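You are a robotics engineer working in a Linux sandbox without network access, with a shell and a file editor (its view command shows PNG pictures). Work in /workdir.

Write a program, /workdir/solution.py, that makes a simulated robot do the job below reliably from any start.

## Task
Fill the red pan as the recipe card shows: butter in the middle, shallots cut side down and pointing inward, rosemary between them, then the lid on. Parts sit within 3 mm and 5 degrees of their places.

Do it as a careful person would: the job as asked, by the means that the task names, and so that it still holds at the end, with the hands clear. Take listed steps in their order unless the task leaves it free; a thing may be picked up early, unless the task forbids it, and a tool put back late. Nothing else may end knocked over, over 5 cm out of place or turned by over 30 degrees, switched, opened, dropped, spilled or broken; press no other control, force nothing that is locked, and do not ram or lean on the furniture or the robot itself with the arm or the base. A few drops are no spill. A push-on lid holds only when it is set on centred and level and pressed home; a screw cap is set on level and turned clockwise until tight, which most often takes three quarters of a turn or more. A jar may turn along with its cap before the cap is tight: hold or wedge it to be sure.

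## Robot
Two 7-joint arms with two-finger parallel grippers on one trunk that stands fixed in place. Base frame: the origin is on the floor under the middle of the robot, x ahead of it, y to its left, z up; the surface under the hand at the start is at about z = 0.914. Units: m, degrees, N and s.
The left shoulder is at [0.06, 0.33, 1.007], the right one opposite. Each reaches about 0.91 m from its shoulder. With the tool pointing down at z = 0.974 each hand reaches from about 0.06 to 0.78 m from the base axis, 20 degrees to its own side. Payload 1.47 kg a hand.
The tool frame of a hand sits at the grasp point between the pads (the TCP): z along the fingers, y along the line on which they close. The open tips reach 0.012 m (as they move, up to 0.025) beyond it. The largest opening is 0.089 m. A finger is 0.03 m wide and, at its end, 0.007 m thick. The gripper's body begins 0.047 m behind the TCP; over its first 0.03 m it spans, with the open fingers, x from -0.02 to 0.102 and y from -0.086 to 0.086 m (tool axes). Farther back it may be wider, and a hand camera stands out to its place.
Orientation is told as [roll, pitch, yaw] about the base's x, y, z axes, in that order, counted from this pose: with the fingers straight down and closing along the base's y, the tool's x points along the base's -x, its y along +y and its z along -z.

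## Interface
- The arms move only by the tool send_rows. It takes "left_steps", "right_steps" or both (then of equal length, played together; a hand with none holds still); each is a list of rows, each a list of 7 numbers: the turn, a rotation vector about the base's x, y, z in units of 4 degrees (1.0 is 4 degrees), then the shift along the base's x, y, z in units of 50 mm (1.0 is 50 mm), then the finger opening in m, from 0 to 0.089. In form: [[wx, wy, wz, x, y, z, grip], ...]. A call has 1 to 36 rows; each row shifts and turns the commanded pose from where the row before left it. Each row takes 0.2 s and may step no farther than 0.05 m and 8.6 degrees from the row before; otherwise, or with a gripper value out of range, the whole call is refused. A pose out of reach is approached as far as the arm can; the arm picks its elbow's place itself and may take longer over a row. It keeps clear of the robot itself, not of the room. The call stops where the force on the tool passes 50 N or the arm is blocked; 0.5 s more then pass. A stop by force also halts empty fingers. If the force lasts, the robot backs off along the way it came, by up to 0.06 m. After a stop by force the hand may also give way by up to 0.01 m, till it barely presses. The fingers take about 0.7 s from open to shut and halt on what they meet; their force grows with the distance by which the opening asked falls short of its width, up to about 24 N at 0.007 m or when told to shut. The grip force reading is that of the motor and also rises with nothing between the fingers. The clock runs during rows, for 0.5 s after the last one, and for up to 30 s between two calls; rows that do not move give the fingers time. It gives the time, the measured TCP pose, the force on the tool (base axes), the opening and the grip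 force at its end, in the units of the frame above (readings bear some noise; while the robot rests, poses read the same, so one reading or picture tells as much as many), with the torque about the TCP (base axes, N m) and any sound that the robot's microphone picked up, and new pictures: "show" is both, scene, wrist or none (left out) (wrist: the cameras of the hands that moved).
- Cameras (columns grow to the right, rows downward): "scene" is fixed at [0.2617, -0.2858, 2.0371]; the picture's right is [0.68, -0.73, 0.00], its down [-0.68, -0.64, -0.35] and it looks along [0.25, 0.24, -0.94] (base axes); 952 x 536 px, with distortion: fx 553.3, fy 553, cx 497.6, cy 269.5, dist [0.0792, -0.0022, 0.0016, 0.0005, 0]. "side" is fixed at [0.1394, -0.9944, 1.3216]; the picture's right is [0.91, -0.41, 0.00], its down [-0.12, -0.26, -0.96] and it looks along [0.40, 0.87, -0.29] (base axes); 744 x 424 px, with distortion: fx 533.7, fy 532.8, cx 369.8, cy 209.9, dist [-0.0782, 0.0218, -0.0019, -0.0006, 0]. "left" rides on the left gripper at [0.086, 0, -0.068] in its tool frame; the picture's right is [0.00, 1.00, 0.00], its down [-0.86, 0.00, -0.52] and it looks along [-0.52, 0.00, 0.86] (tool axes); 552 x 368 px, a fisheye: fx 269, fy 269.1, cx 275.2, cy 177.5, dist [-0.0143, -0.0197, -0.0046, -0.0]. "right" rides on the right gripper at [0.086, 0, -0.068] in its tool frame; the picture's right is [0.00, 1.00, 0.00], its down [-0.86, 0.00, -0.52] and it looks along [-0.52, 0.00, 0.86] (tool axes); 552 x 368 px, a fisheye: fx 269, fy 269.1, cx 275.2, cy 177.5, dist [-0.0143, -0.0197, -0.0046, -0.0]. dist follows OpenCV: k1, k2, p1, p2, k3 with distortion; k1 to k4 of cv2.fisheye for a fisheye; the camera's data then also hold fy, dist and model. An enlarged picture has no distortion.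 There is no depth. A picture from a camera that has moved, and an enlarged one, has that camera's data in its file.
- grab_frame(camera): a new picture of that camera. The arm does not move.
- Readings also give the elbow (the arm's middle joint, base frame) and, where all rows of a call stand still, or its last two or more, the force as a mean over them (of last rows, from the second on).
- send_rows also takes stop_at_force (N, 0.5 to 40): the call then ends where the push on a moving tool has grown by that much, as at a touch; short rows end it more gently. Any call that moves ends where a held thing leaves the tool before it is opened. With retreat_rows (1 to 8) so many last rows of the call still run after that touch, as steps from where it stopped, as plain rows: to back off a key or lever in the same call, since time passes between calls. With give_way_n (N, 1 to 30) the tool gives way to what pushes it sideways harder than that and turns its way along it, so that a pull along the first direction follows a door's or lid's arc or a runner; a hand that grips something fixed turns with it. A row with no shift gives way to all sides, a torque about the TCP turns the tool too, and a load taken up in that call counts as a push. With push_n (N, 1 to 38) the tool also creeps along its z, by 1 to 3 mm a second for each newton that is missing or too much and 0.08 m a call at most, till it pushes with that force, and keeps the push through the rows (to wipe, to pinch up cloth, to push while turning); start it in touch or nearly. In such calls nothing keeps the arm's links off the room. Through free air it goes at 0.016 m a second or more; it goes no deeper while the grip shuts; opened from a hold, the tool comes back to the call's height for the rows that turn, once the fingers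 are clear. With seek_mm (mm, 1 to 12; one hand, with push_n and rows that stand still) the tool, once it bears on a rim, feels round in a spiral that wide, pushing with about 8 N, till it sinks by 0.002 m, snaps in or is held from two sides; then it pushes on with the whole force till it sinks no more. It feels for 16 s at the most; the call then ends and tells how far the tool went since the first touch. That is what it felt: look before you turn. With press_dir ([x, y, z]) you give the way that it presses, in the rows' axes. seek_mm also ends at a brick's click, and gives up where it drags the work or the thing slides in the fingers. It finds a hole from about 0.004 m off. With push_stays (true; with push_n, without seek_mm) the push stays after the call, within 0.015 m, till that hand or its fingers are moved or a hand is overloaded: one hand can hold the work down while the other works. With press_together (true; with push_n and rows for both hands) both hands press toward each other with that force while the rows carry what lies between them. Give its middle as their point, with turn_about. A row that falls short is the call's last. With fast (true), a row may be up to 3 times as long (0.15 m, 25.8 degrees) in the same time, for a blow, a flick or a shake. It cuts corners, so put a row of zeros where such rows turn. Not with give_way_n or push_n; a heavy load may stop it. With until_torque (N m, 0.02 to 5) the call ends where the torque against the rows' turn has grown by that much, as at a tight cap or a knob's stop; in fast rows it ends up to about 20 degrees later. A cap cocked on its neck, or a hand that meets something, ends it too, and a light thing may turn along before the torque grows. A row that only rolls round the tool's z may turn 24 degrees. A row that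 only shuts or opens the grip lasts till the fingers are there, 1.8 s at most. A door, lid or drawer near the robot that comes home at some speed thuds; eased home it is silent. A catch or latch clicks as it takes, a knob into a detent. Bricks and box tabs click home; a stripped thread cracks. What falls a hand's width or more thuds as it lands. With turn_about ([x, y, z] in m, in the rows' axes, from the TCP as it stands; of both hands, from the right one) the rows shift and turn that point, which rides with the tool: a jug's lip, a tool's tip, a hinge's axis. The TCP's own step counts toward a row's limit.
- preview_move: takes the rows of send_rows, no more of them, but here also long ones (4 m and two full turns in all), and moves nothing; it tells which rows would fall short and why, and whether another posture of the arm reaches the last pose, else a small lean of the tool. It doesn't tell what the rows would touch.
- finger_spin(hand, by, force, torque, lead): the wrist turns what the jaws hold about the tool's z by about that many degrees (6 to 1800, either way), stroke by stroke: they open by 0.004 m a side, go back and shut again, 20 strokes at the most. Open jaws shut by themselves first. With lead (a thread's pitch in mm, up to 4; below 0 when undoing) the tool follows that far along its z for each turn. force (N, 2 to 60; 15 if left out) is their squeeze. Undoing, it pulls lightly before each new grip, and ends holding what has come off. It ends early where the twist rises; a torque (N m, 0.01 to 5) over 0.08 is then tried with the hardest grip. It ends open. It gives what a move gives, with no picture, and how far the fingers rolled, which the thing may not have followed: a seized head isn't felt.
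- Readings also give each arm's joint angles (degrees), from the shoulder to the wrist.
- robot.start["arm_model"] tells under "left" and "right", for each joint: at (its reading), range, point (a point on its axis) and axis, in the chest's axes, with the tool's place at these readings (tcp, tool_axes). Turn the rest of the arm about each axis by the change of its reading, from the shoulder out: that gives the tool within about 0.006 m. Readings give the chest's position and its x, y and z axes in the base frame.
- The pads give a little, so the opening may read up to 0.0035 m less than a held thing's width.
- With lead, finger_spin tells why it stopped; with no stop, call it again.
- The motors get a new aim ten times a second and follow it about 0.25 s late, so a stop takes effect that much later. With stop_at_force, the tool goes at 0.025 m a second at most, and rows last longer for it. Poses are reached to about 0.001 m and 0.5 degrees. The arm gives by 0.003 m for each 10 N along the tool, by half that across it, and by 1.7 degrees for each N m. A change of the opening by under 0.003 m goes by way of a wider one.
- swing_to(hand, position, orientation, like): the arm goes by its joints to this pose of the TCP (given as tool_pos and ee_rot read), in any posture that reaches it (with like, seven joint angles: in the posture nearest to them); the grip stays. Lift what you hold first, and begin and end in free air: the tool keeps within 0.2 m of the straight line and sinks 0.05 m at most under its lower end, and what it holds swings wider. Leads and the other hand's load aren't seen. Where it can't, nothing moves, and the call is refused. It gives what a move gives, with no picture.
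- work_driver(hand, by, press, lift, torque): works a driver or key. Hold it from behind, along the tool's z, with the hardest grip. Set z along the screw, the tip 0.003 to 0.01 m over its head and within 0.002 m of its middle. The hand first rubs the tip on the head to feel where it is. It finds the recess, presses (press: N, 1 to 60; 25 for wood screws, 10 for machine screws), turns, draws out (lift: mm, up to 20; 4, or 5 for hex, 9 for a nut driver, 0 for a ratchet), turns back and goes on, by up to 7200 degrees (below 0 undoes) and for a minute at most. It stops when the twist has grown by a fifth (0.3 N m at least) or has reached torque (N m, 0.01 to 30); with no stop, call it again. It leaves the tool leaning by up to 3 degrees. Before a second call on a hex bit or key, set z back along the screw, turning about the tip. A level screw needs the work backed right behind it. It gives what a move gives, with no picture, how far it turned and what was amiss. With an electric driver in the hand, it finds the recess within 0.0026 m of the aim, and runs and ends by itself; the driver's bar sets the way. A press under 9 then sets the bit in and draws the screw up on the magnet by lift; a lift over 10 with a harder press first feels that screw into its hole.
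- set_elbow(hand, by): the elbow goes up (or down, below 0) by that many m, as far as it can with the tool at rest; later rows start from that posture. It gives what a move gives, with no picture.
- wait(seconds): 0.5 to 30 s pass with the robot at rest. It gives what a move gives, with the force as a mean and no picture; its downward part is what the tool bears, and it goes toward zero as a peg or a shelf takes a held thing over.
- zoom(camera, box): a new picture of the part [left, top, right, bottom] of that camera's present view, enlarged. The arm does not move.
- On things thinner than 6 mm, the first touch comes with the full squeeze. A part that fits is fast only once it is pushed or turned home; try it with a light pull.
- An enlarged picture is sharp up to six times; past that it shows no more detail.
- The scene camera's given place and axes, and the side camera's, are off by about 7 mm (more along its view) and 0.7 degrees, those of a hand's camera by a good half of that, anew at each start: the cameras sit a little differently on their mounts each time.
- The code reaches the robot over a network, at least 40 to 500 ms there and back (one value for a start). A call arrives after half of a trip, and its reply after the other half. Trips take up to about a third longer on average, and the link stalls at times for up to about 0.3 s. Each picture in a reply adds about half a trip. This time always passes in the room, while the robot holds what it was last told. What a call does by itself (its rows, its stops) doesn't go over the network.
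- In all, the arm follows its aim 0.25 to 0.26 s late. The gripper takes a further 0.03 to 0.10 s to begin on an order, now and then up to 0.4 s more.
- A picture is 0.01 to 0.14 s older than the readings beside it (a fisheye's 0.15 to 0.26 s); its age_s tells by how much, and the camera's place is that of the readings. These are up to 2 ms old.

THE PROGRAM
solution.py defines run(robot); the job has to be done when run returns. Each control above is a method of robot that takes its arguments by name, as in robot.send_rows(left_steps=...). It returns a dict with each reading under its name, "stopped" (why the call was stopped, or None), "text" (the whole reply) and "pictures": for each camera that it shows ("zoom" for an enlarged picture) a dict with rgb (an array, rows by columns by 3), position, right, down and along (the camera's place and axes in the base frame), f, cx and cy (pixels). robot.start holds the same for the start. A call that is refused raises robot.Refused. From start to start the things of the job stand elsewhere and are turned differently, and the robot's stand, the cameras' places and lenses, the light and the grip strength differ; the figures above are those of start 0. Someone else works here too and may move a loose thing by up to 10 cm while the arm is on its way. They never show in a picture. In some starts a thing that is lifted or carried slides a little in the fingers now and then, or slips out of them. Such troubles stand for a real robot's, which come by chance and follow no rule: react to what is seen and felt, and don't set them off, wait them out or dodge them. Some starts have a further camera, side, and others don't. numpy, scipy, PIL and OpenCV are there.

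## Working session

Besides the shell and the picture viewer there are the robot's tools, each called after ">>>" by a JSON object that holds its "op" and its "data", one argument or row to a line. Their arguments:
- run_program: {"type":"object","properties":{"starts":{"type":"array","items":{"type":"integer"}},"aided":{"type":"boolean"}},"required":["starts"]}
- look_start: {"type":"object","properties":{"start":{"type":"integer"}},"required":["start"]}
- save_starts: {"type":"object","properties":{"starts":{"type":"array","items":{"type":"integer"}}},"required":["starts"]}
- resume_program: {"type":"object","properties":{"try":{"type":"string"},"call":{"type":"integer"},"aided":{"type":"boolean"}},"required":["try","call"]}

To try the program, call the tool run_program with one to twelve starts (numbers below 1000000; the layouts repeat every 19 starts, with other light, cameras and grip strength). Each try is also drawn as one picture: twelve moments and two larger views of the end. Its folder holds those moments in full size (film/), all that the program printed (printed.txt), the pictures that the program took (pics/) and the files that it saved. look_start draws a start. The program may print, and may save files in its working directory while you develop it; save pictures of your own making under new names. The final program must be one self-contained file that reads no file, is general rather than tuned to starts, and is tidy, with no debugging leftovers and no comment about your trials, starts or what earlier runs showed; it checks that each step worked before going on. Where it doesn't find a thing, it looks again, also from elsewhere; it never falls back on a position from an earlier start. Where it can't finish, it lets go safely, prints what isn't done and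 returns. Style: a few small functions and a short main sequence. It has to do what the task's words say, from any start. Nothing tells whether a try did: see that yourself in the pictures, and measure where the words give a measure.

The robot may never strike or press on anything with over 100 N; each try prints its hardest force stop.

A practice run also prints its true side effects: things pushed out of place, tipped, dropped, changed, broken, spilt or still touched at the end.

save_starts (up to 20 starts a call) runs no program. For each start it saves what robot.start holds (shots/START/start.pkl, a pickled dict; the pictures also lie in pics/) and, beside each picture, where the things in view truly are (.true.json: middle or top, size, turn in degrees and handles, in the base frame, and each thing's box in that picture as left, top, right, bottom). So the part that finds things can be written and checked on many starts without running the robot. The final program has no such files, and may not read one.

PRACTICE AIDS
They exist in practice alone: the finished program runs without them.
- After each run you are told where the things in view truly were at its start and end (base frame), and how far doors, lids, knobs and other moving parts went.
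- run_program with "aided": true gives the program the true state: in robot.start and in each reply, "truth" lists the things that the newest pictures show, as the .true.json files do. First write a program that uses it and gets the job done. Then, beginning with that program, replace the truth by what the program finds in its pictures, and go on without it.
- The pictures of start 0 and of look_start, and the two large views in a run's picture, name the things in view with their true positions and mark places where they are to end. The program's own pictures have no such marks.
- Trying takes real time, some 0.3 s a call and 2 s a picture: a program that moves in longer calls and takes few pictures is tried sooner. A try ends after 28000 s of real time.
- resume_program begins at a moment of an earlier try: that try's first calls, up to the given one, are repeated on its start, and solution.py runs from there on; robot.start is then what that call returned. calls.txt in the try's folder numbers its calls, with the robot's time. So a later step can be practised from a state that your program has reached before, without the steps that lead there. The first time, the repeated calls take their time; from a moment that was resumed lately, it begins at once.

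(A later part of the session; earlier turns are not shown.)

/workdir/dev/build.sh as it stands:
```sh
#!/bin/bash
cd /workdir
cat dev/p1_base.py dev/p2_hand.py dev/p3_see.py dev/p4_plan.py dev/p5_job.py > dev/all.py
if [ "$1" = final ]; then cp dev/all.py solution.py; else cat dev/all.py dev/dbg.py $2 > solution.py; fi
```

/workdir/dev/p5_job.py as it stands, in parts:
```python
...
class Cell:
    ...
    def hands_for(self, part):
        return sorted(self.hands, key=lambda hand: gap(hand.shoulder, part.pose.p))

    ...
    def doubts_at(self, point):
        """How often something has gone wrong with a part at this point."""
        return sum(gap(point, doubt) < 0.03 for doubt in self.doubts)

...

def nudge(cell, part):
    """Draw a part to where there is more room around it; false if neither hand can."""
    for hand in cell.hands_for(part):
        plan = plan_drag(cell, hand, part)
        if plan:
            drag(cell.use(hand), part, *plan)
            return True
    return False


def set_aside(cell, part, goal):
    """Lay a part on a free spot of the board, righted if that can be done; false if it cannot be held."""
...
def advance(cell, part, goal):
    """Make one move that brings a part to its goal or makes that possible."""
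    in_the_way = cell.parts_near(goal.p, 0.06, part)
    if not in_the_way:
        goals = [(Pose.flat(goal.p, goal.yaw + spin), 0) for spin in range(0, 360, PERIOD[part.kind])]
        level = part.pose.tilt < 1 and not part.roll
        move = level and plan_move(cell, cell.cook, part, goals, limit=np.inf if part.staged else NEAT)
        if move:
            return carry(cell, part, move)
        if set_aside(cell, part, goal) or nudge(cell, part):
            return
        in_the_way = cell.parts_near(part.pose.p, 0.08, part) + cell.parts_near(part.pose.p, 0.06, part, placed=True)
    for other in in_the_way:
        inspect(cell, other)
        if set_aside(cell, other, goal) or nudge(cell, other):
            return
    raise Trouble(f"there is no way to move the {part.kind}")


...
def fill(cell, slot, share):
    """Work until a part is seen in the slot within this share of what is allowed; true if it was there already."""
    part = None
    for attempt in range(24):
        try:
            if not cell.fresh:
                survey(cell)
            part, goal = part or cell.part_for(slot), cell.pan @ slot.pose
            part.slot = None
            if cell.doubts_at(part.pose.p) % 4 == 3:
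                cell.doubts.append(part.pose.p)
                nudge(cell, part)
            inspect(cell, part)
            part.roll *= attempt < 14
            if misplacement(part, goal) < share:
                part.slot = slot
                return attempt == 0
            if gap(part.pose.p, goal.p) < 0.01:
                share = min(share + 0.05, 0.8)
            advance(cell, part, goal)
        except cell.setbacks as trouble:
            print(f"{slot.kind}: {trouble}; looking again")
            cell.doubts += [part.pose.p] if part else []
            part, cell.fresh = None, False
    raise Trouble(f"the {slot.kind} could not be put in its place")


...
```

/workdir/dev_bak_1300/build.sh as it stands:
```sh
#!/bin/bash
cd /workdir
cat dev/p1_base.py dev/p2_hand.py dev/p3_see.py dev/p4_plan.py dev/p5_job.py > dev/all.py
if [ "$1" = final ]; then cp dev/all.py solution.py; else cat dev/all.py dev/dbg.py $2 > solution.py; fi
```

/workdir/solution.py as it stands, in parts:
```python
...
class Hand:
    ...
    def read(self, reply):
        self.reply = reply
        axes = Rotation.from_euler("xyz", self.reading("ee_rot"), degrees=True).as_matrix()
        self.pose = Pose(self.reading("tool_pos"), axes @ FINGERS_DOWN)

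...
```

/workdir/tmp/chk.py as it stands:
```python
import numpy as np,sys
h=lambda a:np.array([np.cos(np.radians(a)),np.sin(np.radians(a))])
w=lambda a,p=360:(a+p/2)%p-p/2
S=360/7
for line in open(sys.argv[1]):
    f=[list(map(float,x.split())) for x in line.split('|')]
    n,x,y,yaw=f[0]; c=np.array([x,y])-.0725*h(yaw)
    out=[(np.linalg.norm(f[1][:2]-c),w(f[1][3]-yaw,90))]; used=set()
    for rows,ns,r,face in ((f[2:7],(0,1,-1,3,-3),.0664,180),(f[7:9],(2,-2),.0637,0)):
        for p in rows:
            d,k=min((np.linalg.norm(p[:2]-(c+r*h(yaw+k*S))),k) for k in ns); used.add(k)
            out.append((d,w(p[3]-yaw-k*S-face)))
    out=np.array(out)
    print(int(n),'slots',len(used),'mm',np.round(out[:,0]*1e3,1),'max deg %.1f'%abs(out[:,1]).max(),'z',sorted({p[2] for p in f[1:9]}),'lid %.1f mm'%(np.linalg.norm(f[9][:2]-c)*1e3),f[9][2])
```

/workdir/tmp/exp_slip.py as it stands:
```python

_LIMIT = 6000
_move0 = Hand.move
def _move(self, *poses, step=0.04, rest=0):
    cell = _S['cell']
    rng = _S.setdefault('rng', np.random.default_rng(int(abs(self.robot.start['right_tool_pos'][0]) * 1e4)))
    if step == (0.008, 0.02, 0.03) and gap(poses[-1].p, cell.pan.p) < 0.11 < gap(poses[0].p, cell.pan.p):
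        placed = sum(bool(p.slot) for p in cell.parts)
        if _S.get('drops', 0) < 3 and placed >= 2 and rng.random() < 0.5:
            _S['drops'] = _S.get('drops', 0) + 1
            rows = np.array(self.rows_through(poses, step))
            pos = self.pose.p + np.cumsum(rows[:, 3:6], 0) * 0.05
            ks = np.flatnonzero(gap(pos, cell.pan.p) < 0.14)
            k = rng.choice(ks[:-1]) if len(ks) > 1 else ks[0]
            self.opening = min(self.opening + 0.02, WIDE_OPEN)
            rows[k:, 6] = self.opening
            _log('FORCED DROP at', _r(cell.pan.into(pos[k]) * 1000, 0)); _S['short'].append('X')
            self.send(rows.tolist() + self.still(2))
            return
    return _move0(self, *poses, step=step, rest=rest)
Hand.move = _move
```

```bash
cd /workdir; python - <<'E'
def rep(a,b):
    global s
    assert s.count(a)==1,(a,s.count(a)); s=s.replace(a,b)
p='dev/p5_job.py'; s=open(p).read()
rep('''false if neither hand can."""
    for hand in cell.hands_for(part):
''','''false if neither hand can."""
    cell.doubts.append(part.pose.p)
    for hand in cell.hands_for(part):
''')
rep('''                cell.doubts.append(part.pose.p)
                nudge(cell, part)
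''','''                nudge(cell, part)
''')
rep('''        if set_aside(cell, part, goal) or nudge(cell, part):
''','''        if set_aside(cell, part, goal) or cell.doubts_at(part.pose.p) < 5 and nudge(cell, part):
''')
open(p,'w').write(s)
E
bash dev/build.sh x; cp tmp/final_v2.py solution.py
awk '$1>1740' runs/026_start77/log.txt | grep -v '  rim' | cut -c1-170 | head -20; echo; grep -h 'OFF\|CARRY R[a-z]!' runs/026_start83/log.txt | cut -c1-150 | head -24; echo;  grep -h 'OFF\|CARRY R[a-z]!' runs/026_start94/log.txt | cut -c1-150 | head -8; echo; awk '$1>60 && $1<340' runs/026_start89/log.txt | grep -v '  rim\|#[0-9]*     ' | cut -c1-170 | head -20
```

```text
1740.3 #793 inspect shallot [0.47, -0.2107, 0.9285] -99.0 tilt 0 roll 0 err [0.0, -0.7, 0.5] yaw -0.0 tilt 0/0
1740.3 #793   OFF shallot 0.40 [1.2, 0.2, 0.0] 0.2
1750.1 #799 inspect shallot [0.393, -0.2806, 0.9285] 4.3 tilt 0 roll 0 err [-0.0, -0.6, 0.5] yaw 0.3 tilt 0/0
1750.1 #799   OFF shallot 0.44 [-0.2, -1.3, 0.0] 0.6
1759.5 #805 inspect shallot [0.4211, -0.3285, 0.9285] 55.8 tilt 0 roll 0 err [0.1, -0.5, 0.5] yaw 0.8 tilt 0/0
1759.5 #805   OFF shallot 0.35 [0.7, 0.8, 0.0] 0.8
1768.3 #811 inspect shallot [0.4779, -0.3377, 0.9285] 106.5 tilt 0 roll 0 err [-0.1, 0.3, 0.5] yaw 0.5 tilt 0/0
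1768.3 #811   OFF shallot 0.37 [1.1, -0.0, 0.0] -0.0
1777.5 #817 inspect shallot [0.5159, -0.2425, 0.9285] -150.5 tilt 0 roll 0 err [-0.1, -0.5, 0.5] yaw -0.5 tilt 0/0
1777.5 #817   OFF shallot 0.46 [1.2, -0.7, 0.0] 0.2
1786.8 #823 inspect rosemary [0.4165, -0.2284, 0.927] 132.0 tilt 0 roll 0 err [-0.5, -0.4, 0.0] yaw -1.0 tilt 0/0
1786.8 #823   OFF rosemary 0.19 [-0.4, 0.4, 0.0] -0.2
1796.7 #829 inspect rosemary [0.5185, -0.2982, 0.927] -23.0 tilt 0 roll 0 err [-0.5, -0.2, 0.0] yaw -1.0 tilt 0/0
1796.7 #829   OFF rosemary 0.28 [-0.3, 0.8, 0.0] -0.9
1824.5 #839   spot_knob [0.3905, -0.5891, 0.959] 0.11999999731779099 0.001
1824.5 #839   spot_knob [0.2065, -0.3531, 0.959] 0.10999999940395355 0.001
1824.5 #839 PRINT lid: the lid is not in view; looking again
1876.2 #856   spot_knob [0.3916, -0.5901, 0.959] 0.3700000047683716 0.001
1876.2 #856   spot_knob [0.3966, -0.5871, 0.9661] 0.20000000298023224 0.001
1876.2 #856   spot_knob [0.4016, -0.5881, 0.9733] 0.14000000059604645 0.001

 164.8 #60   OFF butter 0.13 [0.4, -0.0, 0.0] -0.3
 280.4 #124   OFF shallot 0.32 [0.8, 0.5, 0.0] 0.3
 395.1 #186   OFF shallot 0.23 [0.6, -0.3, 0.0] 0.2
 576.8 #259   OFF shallot 0.27 [-0.2, -0.8, 0.0] 0.5
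 907.3 #413   OFF shallot 0.60 [1.1, 1.4, 0.0] -0.1
 907.3 #414 CARRY Rs! lean 20/20 twist 57/57 spin 0 pitch 20 roll 0 at [-6.0, 0.0, -2.9] w 33/45 goal [0.7488, -0.0993, 0.9285] -105.2
 948.1 #439   OFF shallot 0.47 [-0.3, 0.5, 0.0] -2.4
 948.1 #440 CARRY Rs! lean 20/20 twist 54/56 spin 0 pitch 20 roll 0 at [-12.3, -0.0, -2.9] w 33/45 goal [0.7488, -0.0993, 0.9285] -105.2
 983.6 #461   OFF shallot 0.74 [2.1, 0.9, 0.0] 0.5
 983.6 #462 CARRY Rs! lean 20/20 twist 57/57 spin 0 pitch 20 roll 0 at [-6.0, 0.0, -2.9] w 33/45 goal [0.7488, -0.0993, 0.9285] -105.2
1118.8 #513   OFF shallot 0.81 [0.5, 1.3, 0.0] -4.1
1205.3 #566   OFF shallot 0.58 [0.8, -1.5, 0.0] 0.4
1857.4 #848   OFF shallot 0.22 [0.5, 0.5, 0.0] -0.3
1864.8 #854   OFF butter 0.16 [0.4, -0.2, 0.0] -0.5
1871.9 #860   OFF shallot 0.28 [0.5, 0.7, 0.0] -0.1
1880.4 #866   OFF shallot 0.28 [-0.2, -0.8, 0.0] 0.4
1888.5 #872   OFF shallot 0.22 [0.7, -0.0, 0.0] 0.0
1896.4 #878   OFF shallot 0.40 [1.1, 0.6, 0.0] 0.3
1905.1 #884   OFF shallot 0.53 [0.8, -1.4, 0.0] 0.3
2118.3 #1002   OFF rosemary 0.17 [0.2, -0.5, 0.0] -0.7
2220.3 #1060   OFF rosemary 0.15 [0.3, 0.3, 0.0] -0.5
2227.5 #1066   OFF butter 0.07 [0.2, -0.1, 0.0] -0.3
2234.2 #1072   OFF shallot 0.27 [0.5, 0.6, 0.0] -0.3
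2242.0 #1078   OFF shallot 0.33 [-0.3, -0.9, 0.0] 0.6

 208.2 #94   OFF butter 0.44 [-1.3, 0.4, 0.0] -0.1
 208.2 #95 CARRY Rb! lean 0/0 twist 31/31 spin 0 pitch 0 roll 0 at [0.0, 0.0, -7.0] w 28/40 goal [0.5, -0.1415, 0.9275] -125.7
 243.8 #119   OFF butter 0.54 [-1.6, -0.4, 0.0] 0.4
 243.8 #120 CARRY Rb! lean 0/0 twist 31/31 spin -90 pitch 0 roll 0 at [0.0, 0.0, -7.0] w 28/40 goal [0.5, -0.1415, 0.9275] 144.3
 277.5 #142   OFF butter 0.34 [0.9, 0.4, 0.0] 0.6
 465.9 #224   OFF shallot 0.26 [-0.8, -0.1, 0.0] 0.2
1276.5 #535   OFF shallot 0.45 [-0.1, -1.3, 0.0] -0.8
1276.5 #536 CARRY Rs! lean 0/0 twist 36/36 spin 0 pitch 0 roll 0 at [-6.0, 0.0, -8.0] w 33/45 goal [0.4613, -0.1953, 0.9285] 54.3

  85.6 #30 survey pan [0.5596, -0.1811, 0.919] -123.0 ([0.1, 0.1, 0.0], -123.0) board err [-0.1, 0.0, 0.0] yaw 0.1 tilt 0/0 cpu 58
 130.9 #38 inspect butter [0.5906, 0.1348, 0.9345] 41.4 tilt 0 roll 0 err [-0.4, -0.2, 0.5] yaw -0.6 tilt 0/0
 139.4 #41 CARRY Rb> lean 10/10 twist 0/41 spin 0 pitch 10 roll 0 at [0.8, -0.0, -4.4] w 28/40 goal [0.5596, -0.1811, 0.9275] 57.0
 167.7 #55 PRINT butter: the fingers shut on nothing; looking again
 231.3 #79 survey pan [0.5596, -0.1811, 0.919] -123.0 ([0.1, 0.1, 0.0], -123.0) board err [-0.7, 0.1, 0.0] yaw 0.0 tilt 0/0 cpu 97
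 272.4 #85 inspect butter [0.5014, 0.1228, 0.9345] -128.4 tilt 0 roll 0 err [0.4, -0.2, 0.5] yaw -0.4 tilt 0/0
 272.4 #86 CARRY Rb> lean 0/0 twist 6/40 spin 0 pitch 0 roll 0 at [0.0, 0.0, -7.0] w 28/40 goal [0.5596, -0.1811, 0.9275] -123.0
 294.9 #95   took right p[0.501, 0.123, 0.9527] tw6 lean0 j7 -2 w28.0 g13.7 F[-0.1, -0.7, 0.5] d[-0.4, 0.2, -0.1] r[-0.2, 0.0, 0.2]
 299.3 #96   over right p[0.5594, -0.1786, 1.0148] tw40 lean0 j7 -40 w28.0 g13.4 F[0.1, 0.7, -0.1]
 311.4 #102   stopped send_rows stopped in row 7 (right hand): the force on the tool changed by as much as was asked; the commanded pose now lies on the row's line, as fa
 311.4 #102   down right p[0.5594, -0.1808, 0.9459] tw40 lean0 j7 -40 w28.0 g14.1 F[-0.3, 0.6, 0.2] d[-0.2, 0.3, 0.1] r[0.1, 0.3, -0.0]
 322.2 #110 inspect butter [0.5595, -0.1805, 0.9275] -122.9 tilt 0 roll 0 err [-0.5, -0.5, 0.5] yaw 0.1 tilt 0/0
 322.2 #110   OFF butter 0.21 [-0.5, -0.4, 0.0] 0.1
 337.9 #118 inspect shallot [0.6928, 0.0858, 0.9235] -88.3 tilt 0 roll 0 err [-0.2, -0.2, 0.5] yaw -0.3 tilt 0/0
 337.9 #118 NUDGE [0.6639, 0.0888, 0.9526] [0.6859, 0.0888, 0.9526]
```

```bash
cd /workdir; sed -i 's/^_LIMIT = 6000/_LIMIT = 4200/' tmp/exp_slip.py; bash dev/build.sh x tmp/exp_slip.py; awk 'length>120' dev/all.py; export OMP_NUM_THREADS=1; python tmp/p2.py 3 40 | tail -5
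```

```text
9 rosemary (0, 0, 0) r 0.065 rel -7 placed 7 N S16 1s
11 shallot (-138, 0, 0) r 0.158 rel -85 placed 1 A53 3s
10 shallot (-138, 0, 0) r 0.058 rel 58 placed 4 A32 2s
1 shallot (138, 0, 0) r 0.153 rel 66 placed 1 A36 2s
17 shallot (152, 0, 0) r 0.167 rel -32 placed 1 A32 3s
```

>>> {"op": "run_program", "data": {
  "starts": [82,92,89,94,96,90,79,88],
  "aided": true
}}

```text
start 82: the program ran to its end; ended at 2263 s after 1271 calls; force stops 0; side effects: none; picture: runs/028_start82/film.png
truly, at the start (base frame, m): red enamel pan middle [0.467, -0.139, 0.939], turned -121.0 degrees; butter pat middle [0.357, 0.162, 0.934], turned 67.0 degrees; shallot half middle [0.447, 0.13, 0.935], turned -16.0 degrees; shallot half middle [0.638, 0.16, 0.93], turned -126.0 degrees; shallot half middle [0.39, 0.364, 0.923], turned -26.0 degrees; shallot half middle [0.683, 0.233, 0.923], turned 23.0 degrees; shallot half middle [0.48, 0.364, 0.923], turned 173.0 degrees; rosemary sprig middle [0.317, 0.222, 0.928], turned -167.0 degrees; rosemary sprig middle [0.543, 0.164, 0.934], turned 166.0 degrees; glass pan lid middle [0.499, -0.391, 0.94], turned -94.0 degrees; bamboo board middle [0.48, 0.21, 0.92], turned -90.0 degrees
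truly, at the end (base frame, m): red enamel pan middle [0.467, -0.139, 0.939], turned -121.0 degrees; butter pat middle [0.505, -0.077, 0.927], turned 60.0 degrees; shallot half middle [0.527, -0.139, 0.928], turned 111.0 degrees; shallot half middle [0.47, -0.134, 0.928], turned 59.0 degrees; shallot half middle [0.51, -0.011, 0.928], turned -95.0 degrees; shallot half middle [0.438, -0.085, 0.928], turned 8.0 degrees; shallot half middle [0.559, -0.041, 0.928], turned -147.0 degrees; rosemary sprig middle [0.457, -0.033, 0.927], turned 136.0 degrees; rosemary sprig middle [0.565, -0.096, 0.927], turned -18.0 degrees; glass pan lid middle [0.502, -0.078, 0.983], turned -57.0 degrees; bamboo board middle [0.48, 0.21, 0.92], turned -90.0 degrees
521 shallot: the shallot slipped from the fingers; looking again
944 rosemary: the rosemary slipped from the fingers; looking again
1310 rosemary: the rosemary slipped from the fingers; looking again
2258 Done: the pan is filled and its lid is on.
2263 cpu 316 Rb> Rs> Rs! Ls~ Rs> Ls~ Rs> Ls~ Rs> X Ls~ Ls~ Rs> Ls~ Rs> Rr> X Rr~ Lr~ Lr~ Lr~ Lr~ Rr> X N N N Lr~ Lr~ Lr~ Lr

start 92: the program ran to its end; ended at 1703 s after 891 calls; force stops 0; side effects: none; picture: runs/028_start92/film.png
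truly, at the start (base frame, m): red enamel pan middle [0.426, -0.192, 0.939], turned -120.0 degrees; butter pat middle [0.417, 0.083, 0.934], turned -51.0 degrees; shallot half middle [0.566, 0.296, 0.923], turned -161.0 degrees; shallot half middle [0.489, 0.309, 0.923], turned -107.0 degrees; shallot half middle [0.424, 0.169, 0.935], turned -81.0 degrees; shallot half middle [0.398, 0.242, 0.935], turned 129.0 degrees; shallot half middle [0.592, 0.156, 0.93], turned -176.0 degrees; rosemary sprig middle [0.24, 0.092, 0.922], turned -92.0 degrees; rosemary sprig middle [0.324, 0.072, 0.934], turned 7.0 degrees; glass pan lid middle [0.45, -0.442, 0.94], turned -97.0 degrees; bamboo board middle [0.43, 0.16, 0.92], turned -90.0 degrees
truly, at the end (base frame, m): red enamel pan middle [0.426, -0.192, 0.939], turned -120.0 degrees; butter pat middle [0.463, -0.13, 0.927], turned -30.0 degrees; shallot half middle [0.518, -0.093, 0.928], turned -146.0 degrees; shallot half middle [0.468, -0.064, 0.928], turned -95.0 degrees; shallot half middle [0.43, -0.186, 0.928], turned 59.0 degrees; shallot half middle [0.397, -0.139, 0.928], turned 8.0 degrees; shallot half middle [0.487, -0.192, 0.928], turned 111.0 degrees; rosemary sprig middle [0.416, -0.087, 0.927], turned 137.0 degrees; rosemary sprig middle [0.523, -0.149, 0.927], turned -18.0 degrees; glass pan lid middle [0.463, -0.129, 0.983], turned -54.0 degrees; bamboo board middle [0.43, 0.16, 0.92], turned -90.0 degrees; recipe card middle [0.707, -0.364, 1.047], turned -92.0 degrees
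truly, parts that move: island cupboard left door turns from 0 (shut) to 95 (open) degrees: 0 at the start, 0 to 0 on the way, 0 at the end
135 butter: the fingers shut on nothing; looking again
506 shallot: the shallot slipped from the fingers; looking again
667 shallot: the shallot slipped from the fingers; looking again
1109 shallot: the shallot slipped from the fingers; looking again
1698 Done: the pan is filled and its lid is on.
1702 cpu 307 Rb> Rb> Ls~ Rs> Rs! Rs> Rs> X Rs~ Rs> X Ls~ Ls~ Rs> Ls~ Rs> Ls~ Rs> X Rs~ Rs> Rr> Rr> Rr! Rr! Rr!

start 89: the program ran to its end; ended at 2572 s after 1116 calls; force stops 0; side effects: none; picture: runs/028_start89/film.png
truly, at the start (base frame, m): red enamel pan middle [0.52, -0.242, 0.939], turned -123.0 degrees; butter pat middle [0.591, 0.135, 0.934], turned -138.0 degrees; shallot half middle [0.402, 0.238, 0.932], turned 97.0 degrees; shallot half middle [0.479, 0.177, 0.935], turned 22.0 degrees; shallot half middle [0.693, 0.086, 0.923], turned -88.0 degrees; shallot half middle [0.645, 0.194, 0.935], turned 1.0 degrees; shallot half middle [0.559, 0.263, 0.923], turned -153.0 degrees; rosemary sprig middle [0.56, 0.051, 0.934], turned -84.0 degrees; rosemary sprig middle [0.357, 0.136, 0.922], turned -56.0 degrees; glass pan lid middle [0.525, -0.474, 0.94], turned -86.0 degrees; bamboo board middle [0.53, 0.11, 0.92], turned -90.0 degrees
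truly, at the end (base frame, m): red enamel pan middle [0.52, -0.242, 0.939], turned -123.0 degrees; butter pat middle [0.56, -0.181, 0.927], turned -123.0 degrees; shallot half middle [0.493, -0.188, 0.928], turned 6.0 degrees; shallot half middle [0.523, -0.237, 0.928], turned 58.0 degrees; shallot half middle [0.58, -0.244, 0.928], turned 108.0 degrees; shallot half middle [0.568, -0.115, 0.928], turned -97.0 degrees; shallot half middle [0.617, -0.146, 0.928], turned -149.0 degrees; rosemary sprig middle [0.619, -0.203, 0.927], turned -20.0 degrees; rosemary sprig middle [0.516, -0.135, 0.927], turned 134.0 degrees; glass pan lid middle [0.561, -0.181, 0.983], turned -51.0 degrees
550 shallot: the shallot slipped from the fingers; looking again
689 shallot: stopped in row 4 (right hand): the held thing left the tool; the commanded pose is now the measured o
879 shallot: stopped in row 2 (left hand): the held thing left the tool; the commanded pose is now the measured on
1192 shallot: the shallot slipped from the fingers; looking again
1445 shallot: stopped in row 3 (right hand): the held thing left the tool; the commanded pose is now the measured o
1589 shallot: the shallot slipped from the fingers; looking again
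2565 Done: the pan is filled and its lid is on.
2572 cpu 397 Rb> Rb! N Ls~ Rs> Rs> Ls~ Rs> X Rs~ Rs~ Ls~ Ls~ Rs> Ls~ Rs> X Rs~ Ls~ Rs> Rs> X N Rs> Rs! Ls~ Rs> Rr> Lr~ Lr~

start 94: the program ran to its end; ended at 1788 s after 908 calls; force stops 0; side effects: none; picture: runs/028_start94/film.png
truly, at the start (base frame, m): red enamel pan middle [0.458, -0.2, 0.939], turned -126.0 degrees; butter pat middle [0.514, 0.226, 0.934], turned -114.0 degrees; shallot half middle [0.578, 0.144, 0.935], turned -86.0 degrees; shallot half middle [0.387, 0.297, 0.93], turned -119.0 degrees; shallot half middle [0.476, 0.128, 0.935], turned 0.0 degrees; shallot half middle [0.647, 0.191, 0.923], turned 154.0 degrees; shallot half middle [0.313, 0.161, 0.923], turned -158.0 degrees; rosemary sprig middle [0.448, 0.178, 0.934], turned -7.0 degrees; rosemary sprig middle [0.546, 0.311, 0.922], turned 47.0 degrees; glass pan lid middle [0.491, -0.394, 0.94], turned -84.0 degrees; bamboo board middle [0.48, 0.16, 0.92], turned -90.0 degrees
truly, at the end (base frame, m): red enamel pan middle [0.458, -0.2, 0.939], turned -126.0 degrees; butter pat middle [0.501, -0.141, 0.927], turned 55.0 degrees; shallot half middle [0.462, -0.195, 0.928], turned 55.0 degrees; shallot half middle [0.558, -0.109, 0.928], turned -151.0 degrees; shallot half middle [0.518, -0.205, 0.928], turned 105.0 degrees; shallot half middle [0.433, -0.144, 0.928], turned 4.0 degrees; shallot half middle [0.512, -0.076, 0.928], turned -101.0 degrees; rosemary sprig middle [0.558, -0.166, 0.927], turned -23.0 degrees; rosemary sprig middle [0.457, -0.093, 0.927], turned 132.0 degrees; glass pan lid middle [0.5, -0.141, 0.983], turned -53.0 degrees; bamboo board middle [0.48, 0.16, 0.92], turned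 -90.0 degrees
193 butter: the fingers shut on nothing; looking again
478 shallot: the shallot slipped from the fingers; looking again
671 shallot: the shallot slipped from the fingers; looking again
832 shallot: the shallot slipped from the fingers; looking again
1006 shallot: stopped in row 13 (right hand): the held thing left the tool; the commanded pose is now the measured 
1783 Done: the pan is filled and its lid is on.
1788 cpu 340 Lb~ Rb> Rb> Rs> Rs! Rs> X N Rs~ Rs> X Rs~ Rs> X Rs> Rs> Ls~ Rs> Rs! Ls~ Rs> Rs> Rr> Rr! Lr~ Rr>

start 96: the program ran to its end; ended at 1854 s after 812 calls; force stops 0; side effects: none; picture: runs/028_start96/film.png
truly, at the start (base frame, m): red enamel pan middle [0.418, -0.334, 0.939], turned -125.0 degrees; butter pat middle [0.379, 0.057, 0.934], turned 104.0 degrees; shallot half middle [0.466, 0.022, 0.935], turned 53.0 degrees; shallot half middle [0.481, 0.18, 0.93], turned 42.0 degrees; shallot half middle [0.627, 0.174, 0.93], turned -48.0 degrees; shallot half middle [0.322, 0.152, 0.923], turned 83.0 degrees; shallot half middle [0.385, 0.14, 0.935], turned -137.0 degrees; rosemary sprig middle [0.648, 0.028, 0.925], turned 16.0 degrees; rosemary sprig middle [0.32, 0.004, 0.922], turned -100.0 degrees; glass pan lid middle [0.391, -0.59, 0.94], turned -91.0 degrees; bamboo board middle [0.475, 0.052, 0.92], turned -92.0 degrees
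truly, at the end (base frame, m): red enamel pan middle [0.418, -0.334, 0.939], turned -125.0 degrees; butter pat middle [0.46, -0.275, 0.927], turned 55.0 degrees; shallot half middle [0.478, -0.338, 0.928], turned 107.0 degrees; shallot half middle [0.519, -0.242, 0.928], turned -150.0 degrees; shallot half middle [0.471, -0.209, 0.928], turned -100.0 degrees; shallot half middle [0.393, -0.279, 0.928], turned 3.0 degrees; shallot half middle [0.422, -0.329, 0.928], turned 55.0 degrees; rosemary sprig middle [0.519, -0.3, 0.927], turned -22.0 degrees; rosemary sprig middle [0.417, -0.228, 0.927], turned 132.0 degrees; glass pan lid middle [0.46, -0.275, 0.983], turned -45.0 degrees; recipe card middle [0.713, -0.51, 1.047], turned -88.0 degrees
500 shallot: the shallot slipped from the fingers; looking again
618 shallot: the right hand fell short of its pose; looking again
804 shallot: the shallot slipped from the fingers; looking again
1059 shallot: the shallot slipped from the fingers; looking again
1847 Done: the pan is filled and its lid is on.
1853 cpu 308 Rb> Rs> Rs> N Rs> Ls~ Rs> X Rs~ Rs~ Rs> X Rs~ Ls~ Rs> X Rs> Ls~ Rs> Lr~ Rr> Lr~ Rr> Rr!

start 90: the program ran to its end; ended at 2617 s after 1200 calls; force stops 0; side effects: none; picture: runs/028_start90/film.png
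truly, at the start (base frame, m): red enamel pan middle [0.464, -0.242, 0.939], turned -123.0 degrees; butter pat middle [0.325, 0.22, 0.932], turned 52.0 degrees; shallot half middle [0.628, 0.279, 0.923], turned 89.0 degrees; shallot half middle [0.545, 0.287, 0.928], turned 122.0 degrees; shallot half middle [0.564, 0.203, 0.935], turned 13.0 degrees; shallot half middle [0.439, 0.111, 0.935], turned 32.0 degrees; shallot half middle [0.317, 0.083, 0.93], turned -149.0 degrees; rosemary sprig middle [0.404, 0.283, 0.922], turned -32.0 degrees; rosemary sprig middle [0.587, 0.13, 0.934], turned 171.0 degrees; glass pan lid middle [0.505, -0.49, 0.94], turned -93.0 degrees; bamboo board middle [0.476, 0.143, 0.92], turned -87.0 degrees
truly, at the end (base frame, m): red enamel pan middle [0.464, -0.242, 0.939], turned -123.0 degrees; butter pat middle [0.504, -0.18, 0.927], turned 57.0 degrees; shallot half middle [0.561, -0.146, 0.928], turned -148.0 degrees; shallot half middle [0.512, -0.114, 0.928], turned -97.0 degrees; shallot half middle [0.436, -0.187, 0.928], turned 6.0 degrees; shallot half middle [0.524, -0.245, 0.928], turned 109.0 degrees; shallot half middle [0.468, -0.236, 0.928], turned 57.0 degrees; rosemary sprig middle [0.459, -0.134, 0.927], turned 134.0 degrees; rosemary sprig middle [0.563, -0.202, 0.927], turned -20.0 degrees; glass pan lid middle [0.504, -0.181, 0.983], turned -55.0 degrees; bamboo board middle [0.476, 0.143, 0.92], turned -87.0 degrees; recipe card middle [0.749, -0.425, 1.047], turned -90.0 degrees
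204 butter: stopped in row 12 (right hand): the held thing left the tool; the commanded pose is now the measured o
612 shallot: the shallot slipped from the fingers; looking again
766 shallot: it slipped from the fingers; looking again
896 shallot: stopped in row 10 (left hand): the held thing left the tool; the commanded pose is now the measured o
1077 shallot: stopped in row 11 (left hand): the held thing left the tool; the commanded pose is now the measured o
1462 shallot: the shallot slipped from the fingers; looking again
1634 shallot: the shallot slipped from the fingers; looking again
1820 shallot: stopped in row 9 (left hand): the held thing left the tool; the commanded pose is now the measured on
2611 Done: the pan is filled and its lid is on.
2617 cpu 469 Lb~ Rb> Rb> Rs> Ls~ Rs> Ls~ Rs> X N Rs~ Ls~ Rs> Ls~ Ls~ Rs> Rs! Ls~ Ls~ Rs> X Rs~ Rs> X Rs~ Ls~ Ls~ Rs> Rs! Rr

start 79: the program ran to its end; ended at 2109 s after 990 calls; force stops 0; side effects: none; picture: runs/028_start79/film.png
truly, at the start (base frame, m): red enamel pan middle [0.509, -0.297, 0.939], turned -124.0 degrees; butter pat middle [0.541, 0.039, 0.934], turned 37.0 degrees; shallot half middle [0.727, 0.15, 0.935], turned -31.0 degrees; shallot half middle [0.763, 0.048, 0.93], turned -154.0 degrees; shallot half middle [0.592, 0.184, 0.935], turned 153.0 degrees; shallot half middle [0.68, 0.222, 0.931], turned -138.0 degrees; shallot half middle [0.631, 0.05, 0.935], turned -122.0 degrees; rosemary sprig middle [0.655, -0.001, 0.934], turned 3.0 degrees; rosemary sprig middle [0.386, 0.196, 0.922], turned 8.0 degrees; glass pan lid middle [0.526, -0.539, 0.94], turned -82.0 degrees
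truly, at the end (base frame, m): red enamel pan middle [0.509, -0.297, 0.939], turned -124.0 degrees; butter pat middle [0.549, -0.238, 0.927], turned -34.0 degrees; shallot half middle [0.483, -0.242, 0.928], turned 5.0 degrees; shallot half middle [0.57, -0.302, 0.928], turned 107.0 degrees; shallot half middle [0.558, -0.172, 0.928], turned -98.0 degrees; shallot half middle [0.608, -0.204, 0.928], turned -149.0 degrees; shallot half middle [0.512, -0.293, 0.928], turned 56.0 degrees; rosemary sprig middle [0.61, -0.261, 0.927], turned -21.0 degrees; rosemary sprig middle [0.505, -0.191, 0.927], turned 133.0 degrees; glass pan lid middle [0.549, -0.237, 0.983], turned -47.0 degrees
212 shallot: the fingers shut on nothing; looking again
452 shallot: the shallot slipped from the fingers; looking again
626 shallot: the shallot slipped from the fingers; looking again
950 shallot: the shallot slipped from the fingers; looking again
1104 shallot: stopped in row 4 (right hand): the held thing left the tool; the commanded pose is now the measured o
1204 shallot: there is no way to move the shallot; looking again
2103 Done: the pan is filled and its lid is on.
2108 cpu 393 Rb> Rs> Rs> Ls~ Rs> X Rs~ Rs> X Rs~ Rs> Rs! Ls~ Rs> X N Rs~ Ls~ Rs> Ls~ Rs> Rs! Rs! N N Rs~ Rs> Rr> Rr> Rr!

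start 88: the program ran to its end; ended at 1701 s after 948 calls; force stops 0; side effects: none; picture: runs/028_start88/film.png
truly, at the start (base frame, m): red enamel pan middle [0.568, -0.185, 0.939], turned -125.0 degrees; butter pat middle [0.473, 0.136, 0.934], turned 109.0 degrees; shallot half middle [0.66, 0.191, 0.935], turned -89.0 degrees; shallot half middle [0.746, 0.174, 0.923], turned -96.0 degrees; shallot half middle [0.718, 0.292, 0.931], turned -84.0 degrees; shallot half middle [0.627, 0.094, 0.935], turned 86.0 degrees; shallot half middle [0.417, 0.188, 0.923], turned -101.0 degrees; rosemary sprig middle [0.624, 0.305, 0.922], turned -8.0 degrees; rosemary sprig middle [0.509, 0.291, 0.922], turned -17.0 degrees; glass pan lid middle [0.553, -0.418, 0.94], turned -88.0 degrees; bamboo board middle [0.58, 0.16, 0.92], turned -90.0 degrees
truly, at the end (base frame, m): red enamel pan middle [0.568, -0.185, 0.939], turned -125.0 degrees; butter pat middle [0.61, -0.125, 0.927], turned 145.0 degrees; shallot half middle [0.571, -0.18, 0.928], turned 55.0 degrees; shallot half middle [0.668, -0.093, 0.928], turned -151.0 degrees; shallot half middle [0.621, -0.059, 0.928], turned -99.0 degrees; shallot half middle [0.628, -0.189, 0.928], turned 106.0 degrees; shallot half middle [0.542, -0.13, 0.928], turned 3.0 degrees; rosemary sprig middle [0.668, -0.15, 0.927], turned -22.0 degrees; rosemary sprig middle [0.567, -0.078, 0.927], turned 132.0 degrees; glass pan lid middle [0.609, -0.125, 0.983], turned -58.0 degrees
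300 shallot: the shallot slipped from the fingers; looking again
607 shallot: the shallot slipped from the fingers; looking again
860 shallot: the shallot slipped from the fingers; looking again
1696 Done: the pan is filled and its lid is on.
1701 cpu 274 Rb> Rs> Ls~ Rs> X Rs~ Ls~ Rs> N Rs> X Rs> N N Ls~ Rs> X Rs! Rs! Ls~ Rs> Rs! Rs! Rs! Lr~ Rr> Lr~ Lr~ Rr>
```

```bash
cd /workdir; cp tmp/final_v2.py solution.py; cat > tmp/ends3.txt <<'E'
82 .467 -.139 -121|.505 -.077 .927 60|.527 -.139 .928 111|.47 -.134 .928 59|.51 -.011 .928 -95|.438 -.085 .928 8|.559 -.041 .928 -147|.457 -.033 .927 136|.565 -.096 .927 -18|.502 -.078 .983
92 .426 -.192 -120|.463 -.13 .927 -30|.518 -.093 .928 -146|.468 -.064 .928 -95|.43 -.186 .928 59|.397 -.139 .928 8|.487 -.192 .928 111|.416 -.087 .927 137|.523 -.149 .927 -18|.463 -.129 .983
89 .52 -.242 -123|.56 -.181 .927 -123|.493 -.188 .928 6|.523 -.237 .928 58|.58 -.244 .928 108|.568 -.115 .928 -97|.617 -.146 .928 -149|.619 -.203 .927 -20|.516 -.135 .927 134|.561 -.181 .983
94 .458 -.2 -126|.501 -.141 .927 55|.462 -.195 .928 55|.558 -.109 .928 -151|.518 -.205 .928 105|.433 -.144 .928 4|.512 -.076 .928 -101|.558 -.166 .927 -23|.457 -.093 .927 132|.5 -.141 .983
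96 .418 -.334 -125|.46 -.275 .927 55|.478 -.338 .928 107|.519 -.242 .928 -150|.471 -.209 .928 -100|.393 -.279 .928 3|.422 -.329 .928 55|.519 -.3 .927 -22|.417 -.228 .927 132|.46 -.275 .983
90 .464 -.242 -123|.504 -.18 .927 57|.561 -.146 .928 -148|.512 -.114 .928 -97|.436 -.187 .928 6|.524 -.245 .928 109|.468 -.236 .928 57|.459 -.134 .927 134|.563 -.202 .927 -20|.504 -.181 .983
79 .509 -.297 -124|.549 -.238 .927 -34|.483 -.242 .928 5|.57 -.302 .928 107|.558 -.172 .928 -98|.608 -.204 .928 -149|.512 -.293 .928 56|.61 -.261 .927 -21|.505 -.191 .927 133|.549 -.237 .983
88 .568 -.185 -125|.61 -.125 .927 145|.571 -.18 .928 55|.668 -.093 .928 -151|.621 -.059 .928 -99|.628 -.189 .928 106|.542 -.13 .928 3|.668 -.15 .927 -22|.567 -.078 .927 132|.609 -.125 .983
E
python tmp/chk.py tmp/ends3.txt; awk '$1>500 && $1<800' runs/028_start96/log.txt | grep -v '  rim\|#[0-9]*     ' | cut -c1-220; echo; grep 'knob \[\|LID\|survey' runs/028_start82/log.txt | grep -v spot_ | tail -6 | cut -c1-260; tail -12 runs/028_start82/log.txt | cut -c1-200
```

```text
82 slots 7 mm [0.7 0.5 0.3 0.5 0.8 1.  1.4 0.7] max deg 1.0 z [0.927, 0.928] lid 2.6 mm 0.983
92 slots 7 mm [1.1 1.5 1.3 1.2 0.4 1.1 1.2 1. ] max deg 1.0 z [0.927, 0.928] lid 0.8 mm 0.983
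89 slots 7 mm [0.5 0.5 0.3 0.5 0.3 1.  0.3 1. ] max deg 1.0 z [0.927, 0.928] lid 1.5 mm 0.983
94 slots 7 mm [0.5 0.4 1.4 0.5 1.3 0.5 1.2 1.7] max deg 1.4 z [0.927, 0.928] lid 0.7 mm 0.983
96 slots 7 mm [0.6 0.5 1.5 0.7 0.4 0.5 1.4 0.6] max deg 0.7 z [0.927, 0.928] lid 0.6 mm 0.983
90 slots 7 mm [1.3 1.  1.3 1.5 0.9 1.1 1.5 1.2] max deg 0.7 z [0.927, 0.928] lid 0.5 mm 0.983
79 slots 7 mm [1.2 0.4 1.8 1.4 1.3 1.1 1.5 1.1] max deg 0.7 z [0.927, 0.928] lid 0.6 mm 0.983
88 slots 7 mm [0.7 0.5 0.5 1.3 0.5 1.3 0.7 0.4] max deg 0.6 z [0.927, 0.928] lid 0.8 mm 0.983
 500.2 #219 PRINT shallot: the shallot slipped from the fingers; looking again
 560.8 #243 survey pan [0.4597, -0.2754, 0.919] -125.2 ([-0.0, -0.6, 0.0], -125.0) board  cpu 108
 601.3 #249 inspect shallot [0.5145, -0.1171, 0.9227] 140.4 tilt 155 roll 0 err [-0.5, -1.1, 0.7] yaw -0.6 tilt 155/157
 601.3 #250 CARRY Rs~ lean 54/49 twist 109/-117 spin -8 pitch -70 roll 3 at [-10.7, 0.7, -11.1] w 34/46 goal [0.4745, 0.0511, 0.954] 106.0
 618.7 #255 PRINT shallot: the right hand fell short of its pose; looking again
 682.7 #279 survey pan [0.4598, -0.2755, 0.919] -125.2 ([0.0, -0.8, 0.0], -125.0) board  cpu 140
 721.6 #285 inspect shallot [0.5152, -0.1158, 0.9231] 141.0 tilt 157 roll 0 err [0.2, 0.2, 1.1] yaw -0.0 tilt 157/157
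 721.6 #286 CARRY Rs~ lean 28/71 twist -78/-89 spin 4 pitch 45 roll -11 at [-2.8, 0.2, -8.3] w 33/45 goal [0.4748, 0.051, 0.954] -29.1
 748.1 #297   took right p[0.5279, -0.1171, 0.9541] tw-78 lean28 j7 83 w33.6 g13.2 F[0.3, -0.5, 0.3] d[0.6, 0.5, 0.4] r[-0.2, 0.0, -0.0]
 753.1 #298   over right p[0.4462, 0.0693, 1.0167] tw-89 lean71 j7 137 w33.6 g14.1 F[-0.9, 0.7, 0.2]
 761.2 #301   stopped send_rows stopped in row 10 (right hand): the force on the tool changed by as much as was asked; the commanded pose now lies on the row's line, as far along as 
 761.2 #301   down right p[0.4488, 0.0686, 0.9603] tw-90 lean71 j7 143 w33.6 g13.7 F[-0.4, -1.0, 0.4] d[0.9, -0.2, -0.4] r[-0.1, -0.4, -0.4]
 774.8 #309 inspect shallot [0.4583, 0.0611, 0.9355] -34.0 tilt 0 roll 0 err [0.3, 0.1, 0.5] yaw -0.0 tilt 0/0
 774.8 #310 CARRY Rs> lean 0/0 twist 101/18 spin 0 pitch 0 roll 0 at [-6.0, 0.0, -8.0] w 33/45 goal [0.5179, -0.2432, 0.9285] -150.9
 795.6 #319   took right p[0.4538, 0.0646, 0.9523] tw101 lean0 j7 -73 w32.7 g11.4 F[-0.4, -0.2, 0.1] d[0.5, 0.1, -0.2] r[-0.3, -0.3, 0.1]
 795.6 #319 FORCED DROP at [-114.0, -23.0, 97.0]

 574.3 #320 survey pan [0.5039, -0.077, 0.919] -120.8 ([-0.2, -0.3, 0.0], -121.0) board err [-0.1, -0.2, 0.0] yaw 0.1 tilt 0/0 cpu 105
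 998.6 #552 survey pan [0.504, -0.077, 0.919] -120.8 ([-0.1, -0.3, 0.0], -121.0) board err [0.1, -0.4, 0.0] yaw 0.0 tilt 0/0 cpu 180
1362.8 #739 survey pan [0.504, -0.0771, 0.919] -120.8 ([-0.1, -0.4, 0.0], -121.0) board err [0.2, -0.2, 0.0] yaw 0.1 tilt 0/0 cpu 236
2209.3 #1242 knob [0.4987, -0.3917, 0.9582] {'name': 'glass pan lid', 'centre': [0.499, -0.391, 0.94], 'size': [0.242, 0.242, 0.052], 'yaw': -94.0, 'tilt': 0, 'foot_top_z': [0.914, 0.966]}
2209.3 #1242 LID [[0.499, -0.392, 0.971], [0.499, -0.392, 0.975], [0.499, -0.392, 0.975], [0.499, -0.392, 1.048], [0.504, -0.077, 1.048], [0.504, -0.077, 1.015]] lean 0
2258.5 #1269 knob [0.5032, -0.0781, 1.0027] {'name': 'glass pan lid', 'centre': [0.502, -0.078, 0.983], 'size': [0.242, 0.242, 0.052], 'yaw': -57.0, 'tilt': 0, 'foot_top_z': [0.957, 1.009]}
2209.3 #1242   spot_knob [0.499, -0.3915, 0.959] 0.49000000953674316 0.0005
2209.3 #1242 knob [0.4987, -0.3917, 0.9582] {'name': 'glass pan lid', 'centre': [0.499, -0.391, 0.94], 'size': [0.242, 0.242, 0.052], 'yaw': -94.0, 'tilt': 0, 'foot_top_z': [0.914, 0.966]}
2209.3 #1242 LID [[0.499, -0.392, 0.971], [0.499, -0.392, 0.975], [0.499, -0.392, 0.975], [0.499, -0.392, 1.048], [0.504, -0.077, 1.048], [0.504, -0.077, 1.015]] lean 0
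2223.3 #1251   took right p[0.5002, -0.3913, 0.9699] tw0 lean0 j7 1 w35.7 g24.4 F[-0.1, 0.1, 1.1] d[1.5, 0.4, -1.2] r[-0.2, -0.1, 0.2]
2241.7 #1255   over right p[0.504, -0.0757, 1.0494] tw-0 lean0 j7 1 w35.7 g23.9 F[-0.7, -0.1, -4.0]
2251.2 #1261   stopped send_rows stopped in row 12 (right hand): the force on the tool changed by as much as was asked; the commanded pose now lies on the row's line, as far along as 
2251.2 #1261   down right p[0.5035, -0.0771, 1.0136] tw-0 lean0 j7 1 w35.7 g23.9 F[-0.2, 0.1, -3.7] d[-0.5, -0.1, -1.3] r[-0.1, -0.2, -0.1]
2258.5 #1269   spot_knob [0.503, -0.078, 1.002] 0.5600000023841858 0.0005
2258.5 #1269   spot_knob [0.503, -0.0785, 1.002] 0.49000000953674316 0.0005
2258.5 #1269 knob [0.5032, -0.0781, 1.0027] {'name': 'glass pan lid', 'centre': [0.502, -0.078, 0.983], 'size': [0.242, 0.242, 0.052], 'yaw': -57.0, 'tilt': 0, 'foot_top_z': [0.957, 1.009]}
2258.5 #1269 PRINT Done: the pan is filled and its lid is on.
2263.1 #1271 PRINT cpu 316 Rb> Rs> Rs! Ls~ Rs> Ls~ Rs> Ls~ Rs> X Ls~ Ls~ Rs> Ls~ Rs> Rr> X Rr~ Lr~ Lr~ Lr~ Lr~ Rr> X N N N Lr~ Lr~ Lr~ Lr~ Rr> Rr! Rr! Lr~ Rr> Rr~ Lr~ Rr>
```

```bash
cd /workdir; for s in 82 89 94 96 90 79 88; do echo == $s; grep -B1 -A3 'NUDGE' runs/028_start$s/log.txt | grep 'inspect\|NUDGE\|PRINT' | cut -c1-110; done; grep -h -B1 'no way' runs/028_start79/log.txt | cut -c1-150
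```

```text
== 82
1401.1 #745 inspect rosemary [0.5142, 0.0753, 0.922] -28.1 tilt 0 roll 180 err [0.2, 0.3, 0.0] yaw -0.1 tilt 0
1408.2 #747 NUDGE [0.5142, 0.0753, 0.9553] [0.0174, -0.0047, 0.0]
1436.7 #761 inspect rosemary [0.5284, 0.07, 0.922] -27.7 tilt 0 roll 180 err [0.4, -0.0, 0.0] yaw 0.3 tilt 0/1
1444.6 #763 NUDGE [0.5284, 0.07, 0.9553] [0.0156, 0.009, 0.0]
1473.5 #777 inspect rosemary [0.5408, 0.0761, 0.922] -26.9 tilt 0 roll 180 err [-0.2, 0.1, 0.0] yaw 0.1 tilt 0
1480.6 #779 NUDGE [0.5408, 0.0761, 0.9553] [0.018, 0.0, 0.0]
1508.5 #793 inspect rosemary [0.5563, 0.0732, 0.922] -25.0 tilt 0 roll 180 err [0.3, 0.2, 0.0] yaw 0.0 tilt 0/
== 89
 247.8 #100 inspect shallot [0.6929, 0.0858, 0.9235] -88.5 tilt 0 roll 0 err [-0.1, -0.2, 0.5] yaw -0.5 tilt 0
 247.8 #100 NUDGE [0.7024, 0.0882, 0.9604] [0.018, 0.0, 0.0]
 276.4 #112 inspect shallot [0.7115, 0.0855, 0.9235] -88.8 tilt 0 roll 0 err [0.5, 0.5, 0.5] yaw 0.2 tilt 0/0
1694.1 #679 inspect shallot [0.5733, -0.1024, 0.9285] 178.1 tilt 0 roll 0 err [0.3, -0.4, 0.5] yaw -0.9 tilt 0
1694.1 #679 NUDGE [0.5793, -0.1026, 0.9631] [-0.0047, -0.0174, 0.0]
== 94
 573.0 #252 inspect shallot [0.5091, -0.0574, 0.9269] 1.2 tilt 29 roll 0 err [1.1, -4.4, -1.1] yaw 0.2 tilt 29
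 573.0 #252 NUDGE [0.5031, -0.0575, 0.9622] [-0.0, -0.018, 0.0]
== 96
 307.2 #130 inspect shallot [0.3218, 0.152, 0.9235] 82.3 tilt 0 roll 0 err [-0.2, 0.0, 0.5] yaw -0.7 tilt 0/0
 316.2 #132 NUDGE [0.321, 0.1461, 0.9581] [-0.0174, 0.0047, 0.0]
 347.6 #146 inspect shallot [0.305, 0.1566, 0.9235] 82.1 tilt 0 roll 0 err [0.0, -0.4, 0.5] yaw 0.1 tilt 0/0
== 90
 706.5 #312 inspect shallot [0.4513, -0.0493, 0.9235] 20.7 tilt 0 roll 0 err [0.3, -0.3, 0.5] yaw -1.3 tilt 0/
 706.5 #312 NUDGE [0.4457, -0.0514, 0.9581] [-0.009, 0.0156, 0.0]
 732.9 #324 inspect shallot [0.443, -0.0349, 0.9235] 21.6 tilt 0 roll 0 err [-0.0, 0.1, 0.5] yaw -0.4 tilt 0/0
== 79
1046.9 #443 inspect shallot [0.5188, -0.1009, 0.9206] 18.0 tilt 47 roll 0 err [-1.2, 5.1, -2.4] yaw -1.0 tilt 
1046.9 #443 NUDGE [0.5282, -0.0936, 0.9594] [0.0, 0.018, 0.0]
1075.3 #455 inspect shallot [0.5177, -0.1019, 0.9222] 18.8 tilt 40 roll 0 err [-1.3, 5.1, -0.8] yaw -0.2 tilt 
1585.4 #690 NUDGE [0.5204, -0.0966, 0.9646] [-0.009, 0.0156, 0.0]
1613.0 #702 inspect shallot [0.5128, -0.0936, 0.9235] 23.9 tilt 0 roll 0 err [-0.2, -0.6, 0.5] yaw -0.1 tilt 0
1613.0 #702 NUDGE [0.5073, -0.096, 0.9581] [-0.0047, 0.0174, 0.0]
1640.9 #714 inspect shallot [0.508, -0.0792, 0.9235] 24.0 tilt 0 roll 0 err [-1.0, -0.2, 0.5] yaw 0.0 tilt 0/0
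== 88
 544.6 #267 inspect shallot [0.4169, 0.1873, 0.9235] -100.5 tilt 0 roll 0 err [-0.1, -0.7, 0.5] yaw 0.5 tilt 0
 552.2 #269 NUDGE [0.418, 0.1932, 0.9581] [-0.018, 0.0, 0.0]
 580.1 #283 inspect shallot [0.3996, 0.1892, 0.9235] -100.6 tilt 0 roll 0 err [0.6, 0.2, 0.5] yaw 0.4 tilt 0/0
 743.0 #357 inspect shallot [0.7458, 0.1736, 0.9235] -96.3 tilt 0 roll 0 err [-0.2, -0.4, 0.5] yaw -0.3 tilt 0
 743.0 #357 NUDGE [0.7543, 0.1778, 0.9612] [0.018, 0.0, 0.0]
 764.4 #369 inspect shallot [0.747, 0.1741, 0.9235] -96.7 tilt 0 roll 0 err [0.0, 0.1, 0.5] yaw 0.3 tilt 0/0
 764.4 #369 NUDGE [0.7555, 0.1784, 0.9612] [0.018, 0.0, 0.0]
 787.0 #381 inspect shallot [0.7519, 0.1738, 0.9235] -96.6 tilt 0 roll 0 err [-0.1, -0.2, 0.5] yaw 0.4 tilt 0/
1204.5 #499 inspect shallot [0.5211, -0.102, 0.9225] 23.7 tilt 36 roll 0 err [-1.9, 5.0, -0.5] yaw -0.3 tilt 36/0
1204.5 #499 PRINT shallot: there is no way to move the shallot; looking again
```

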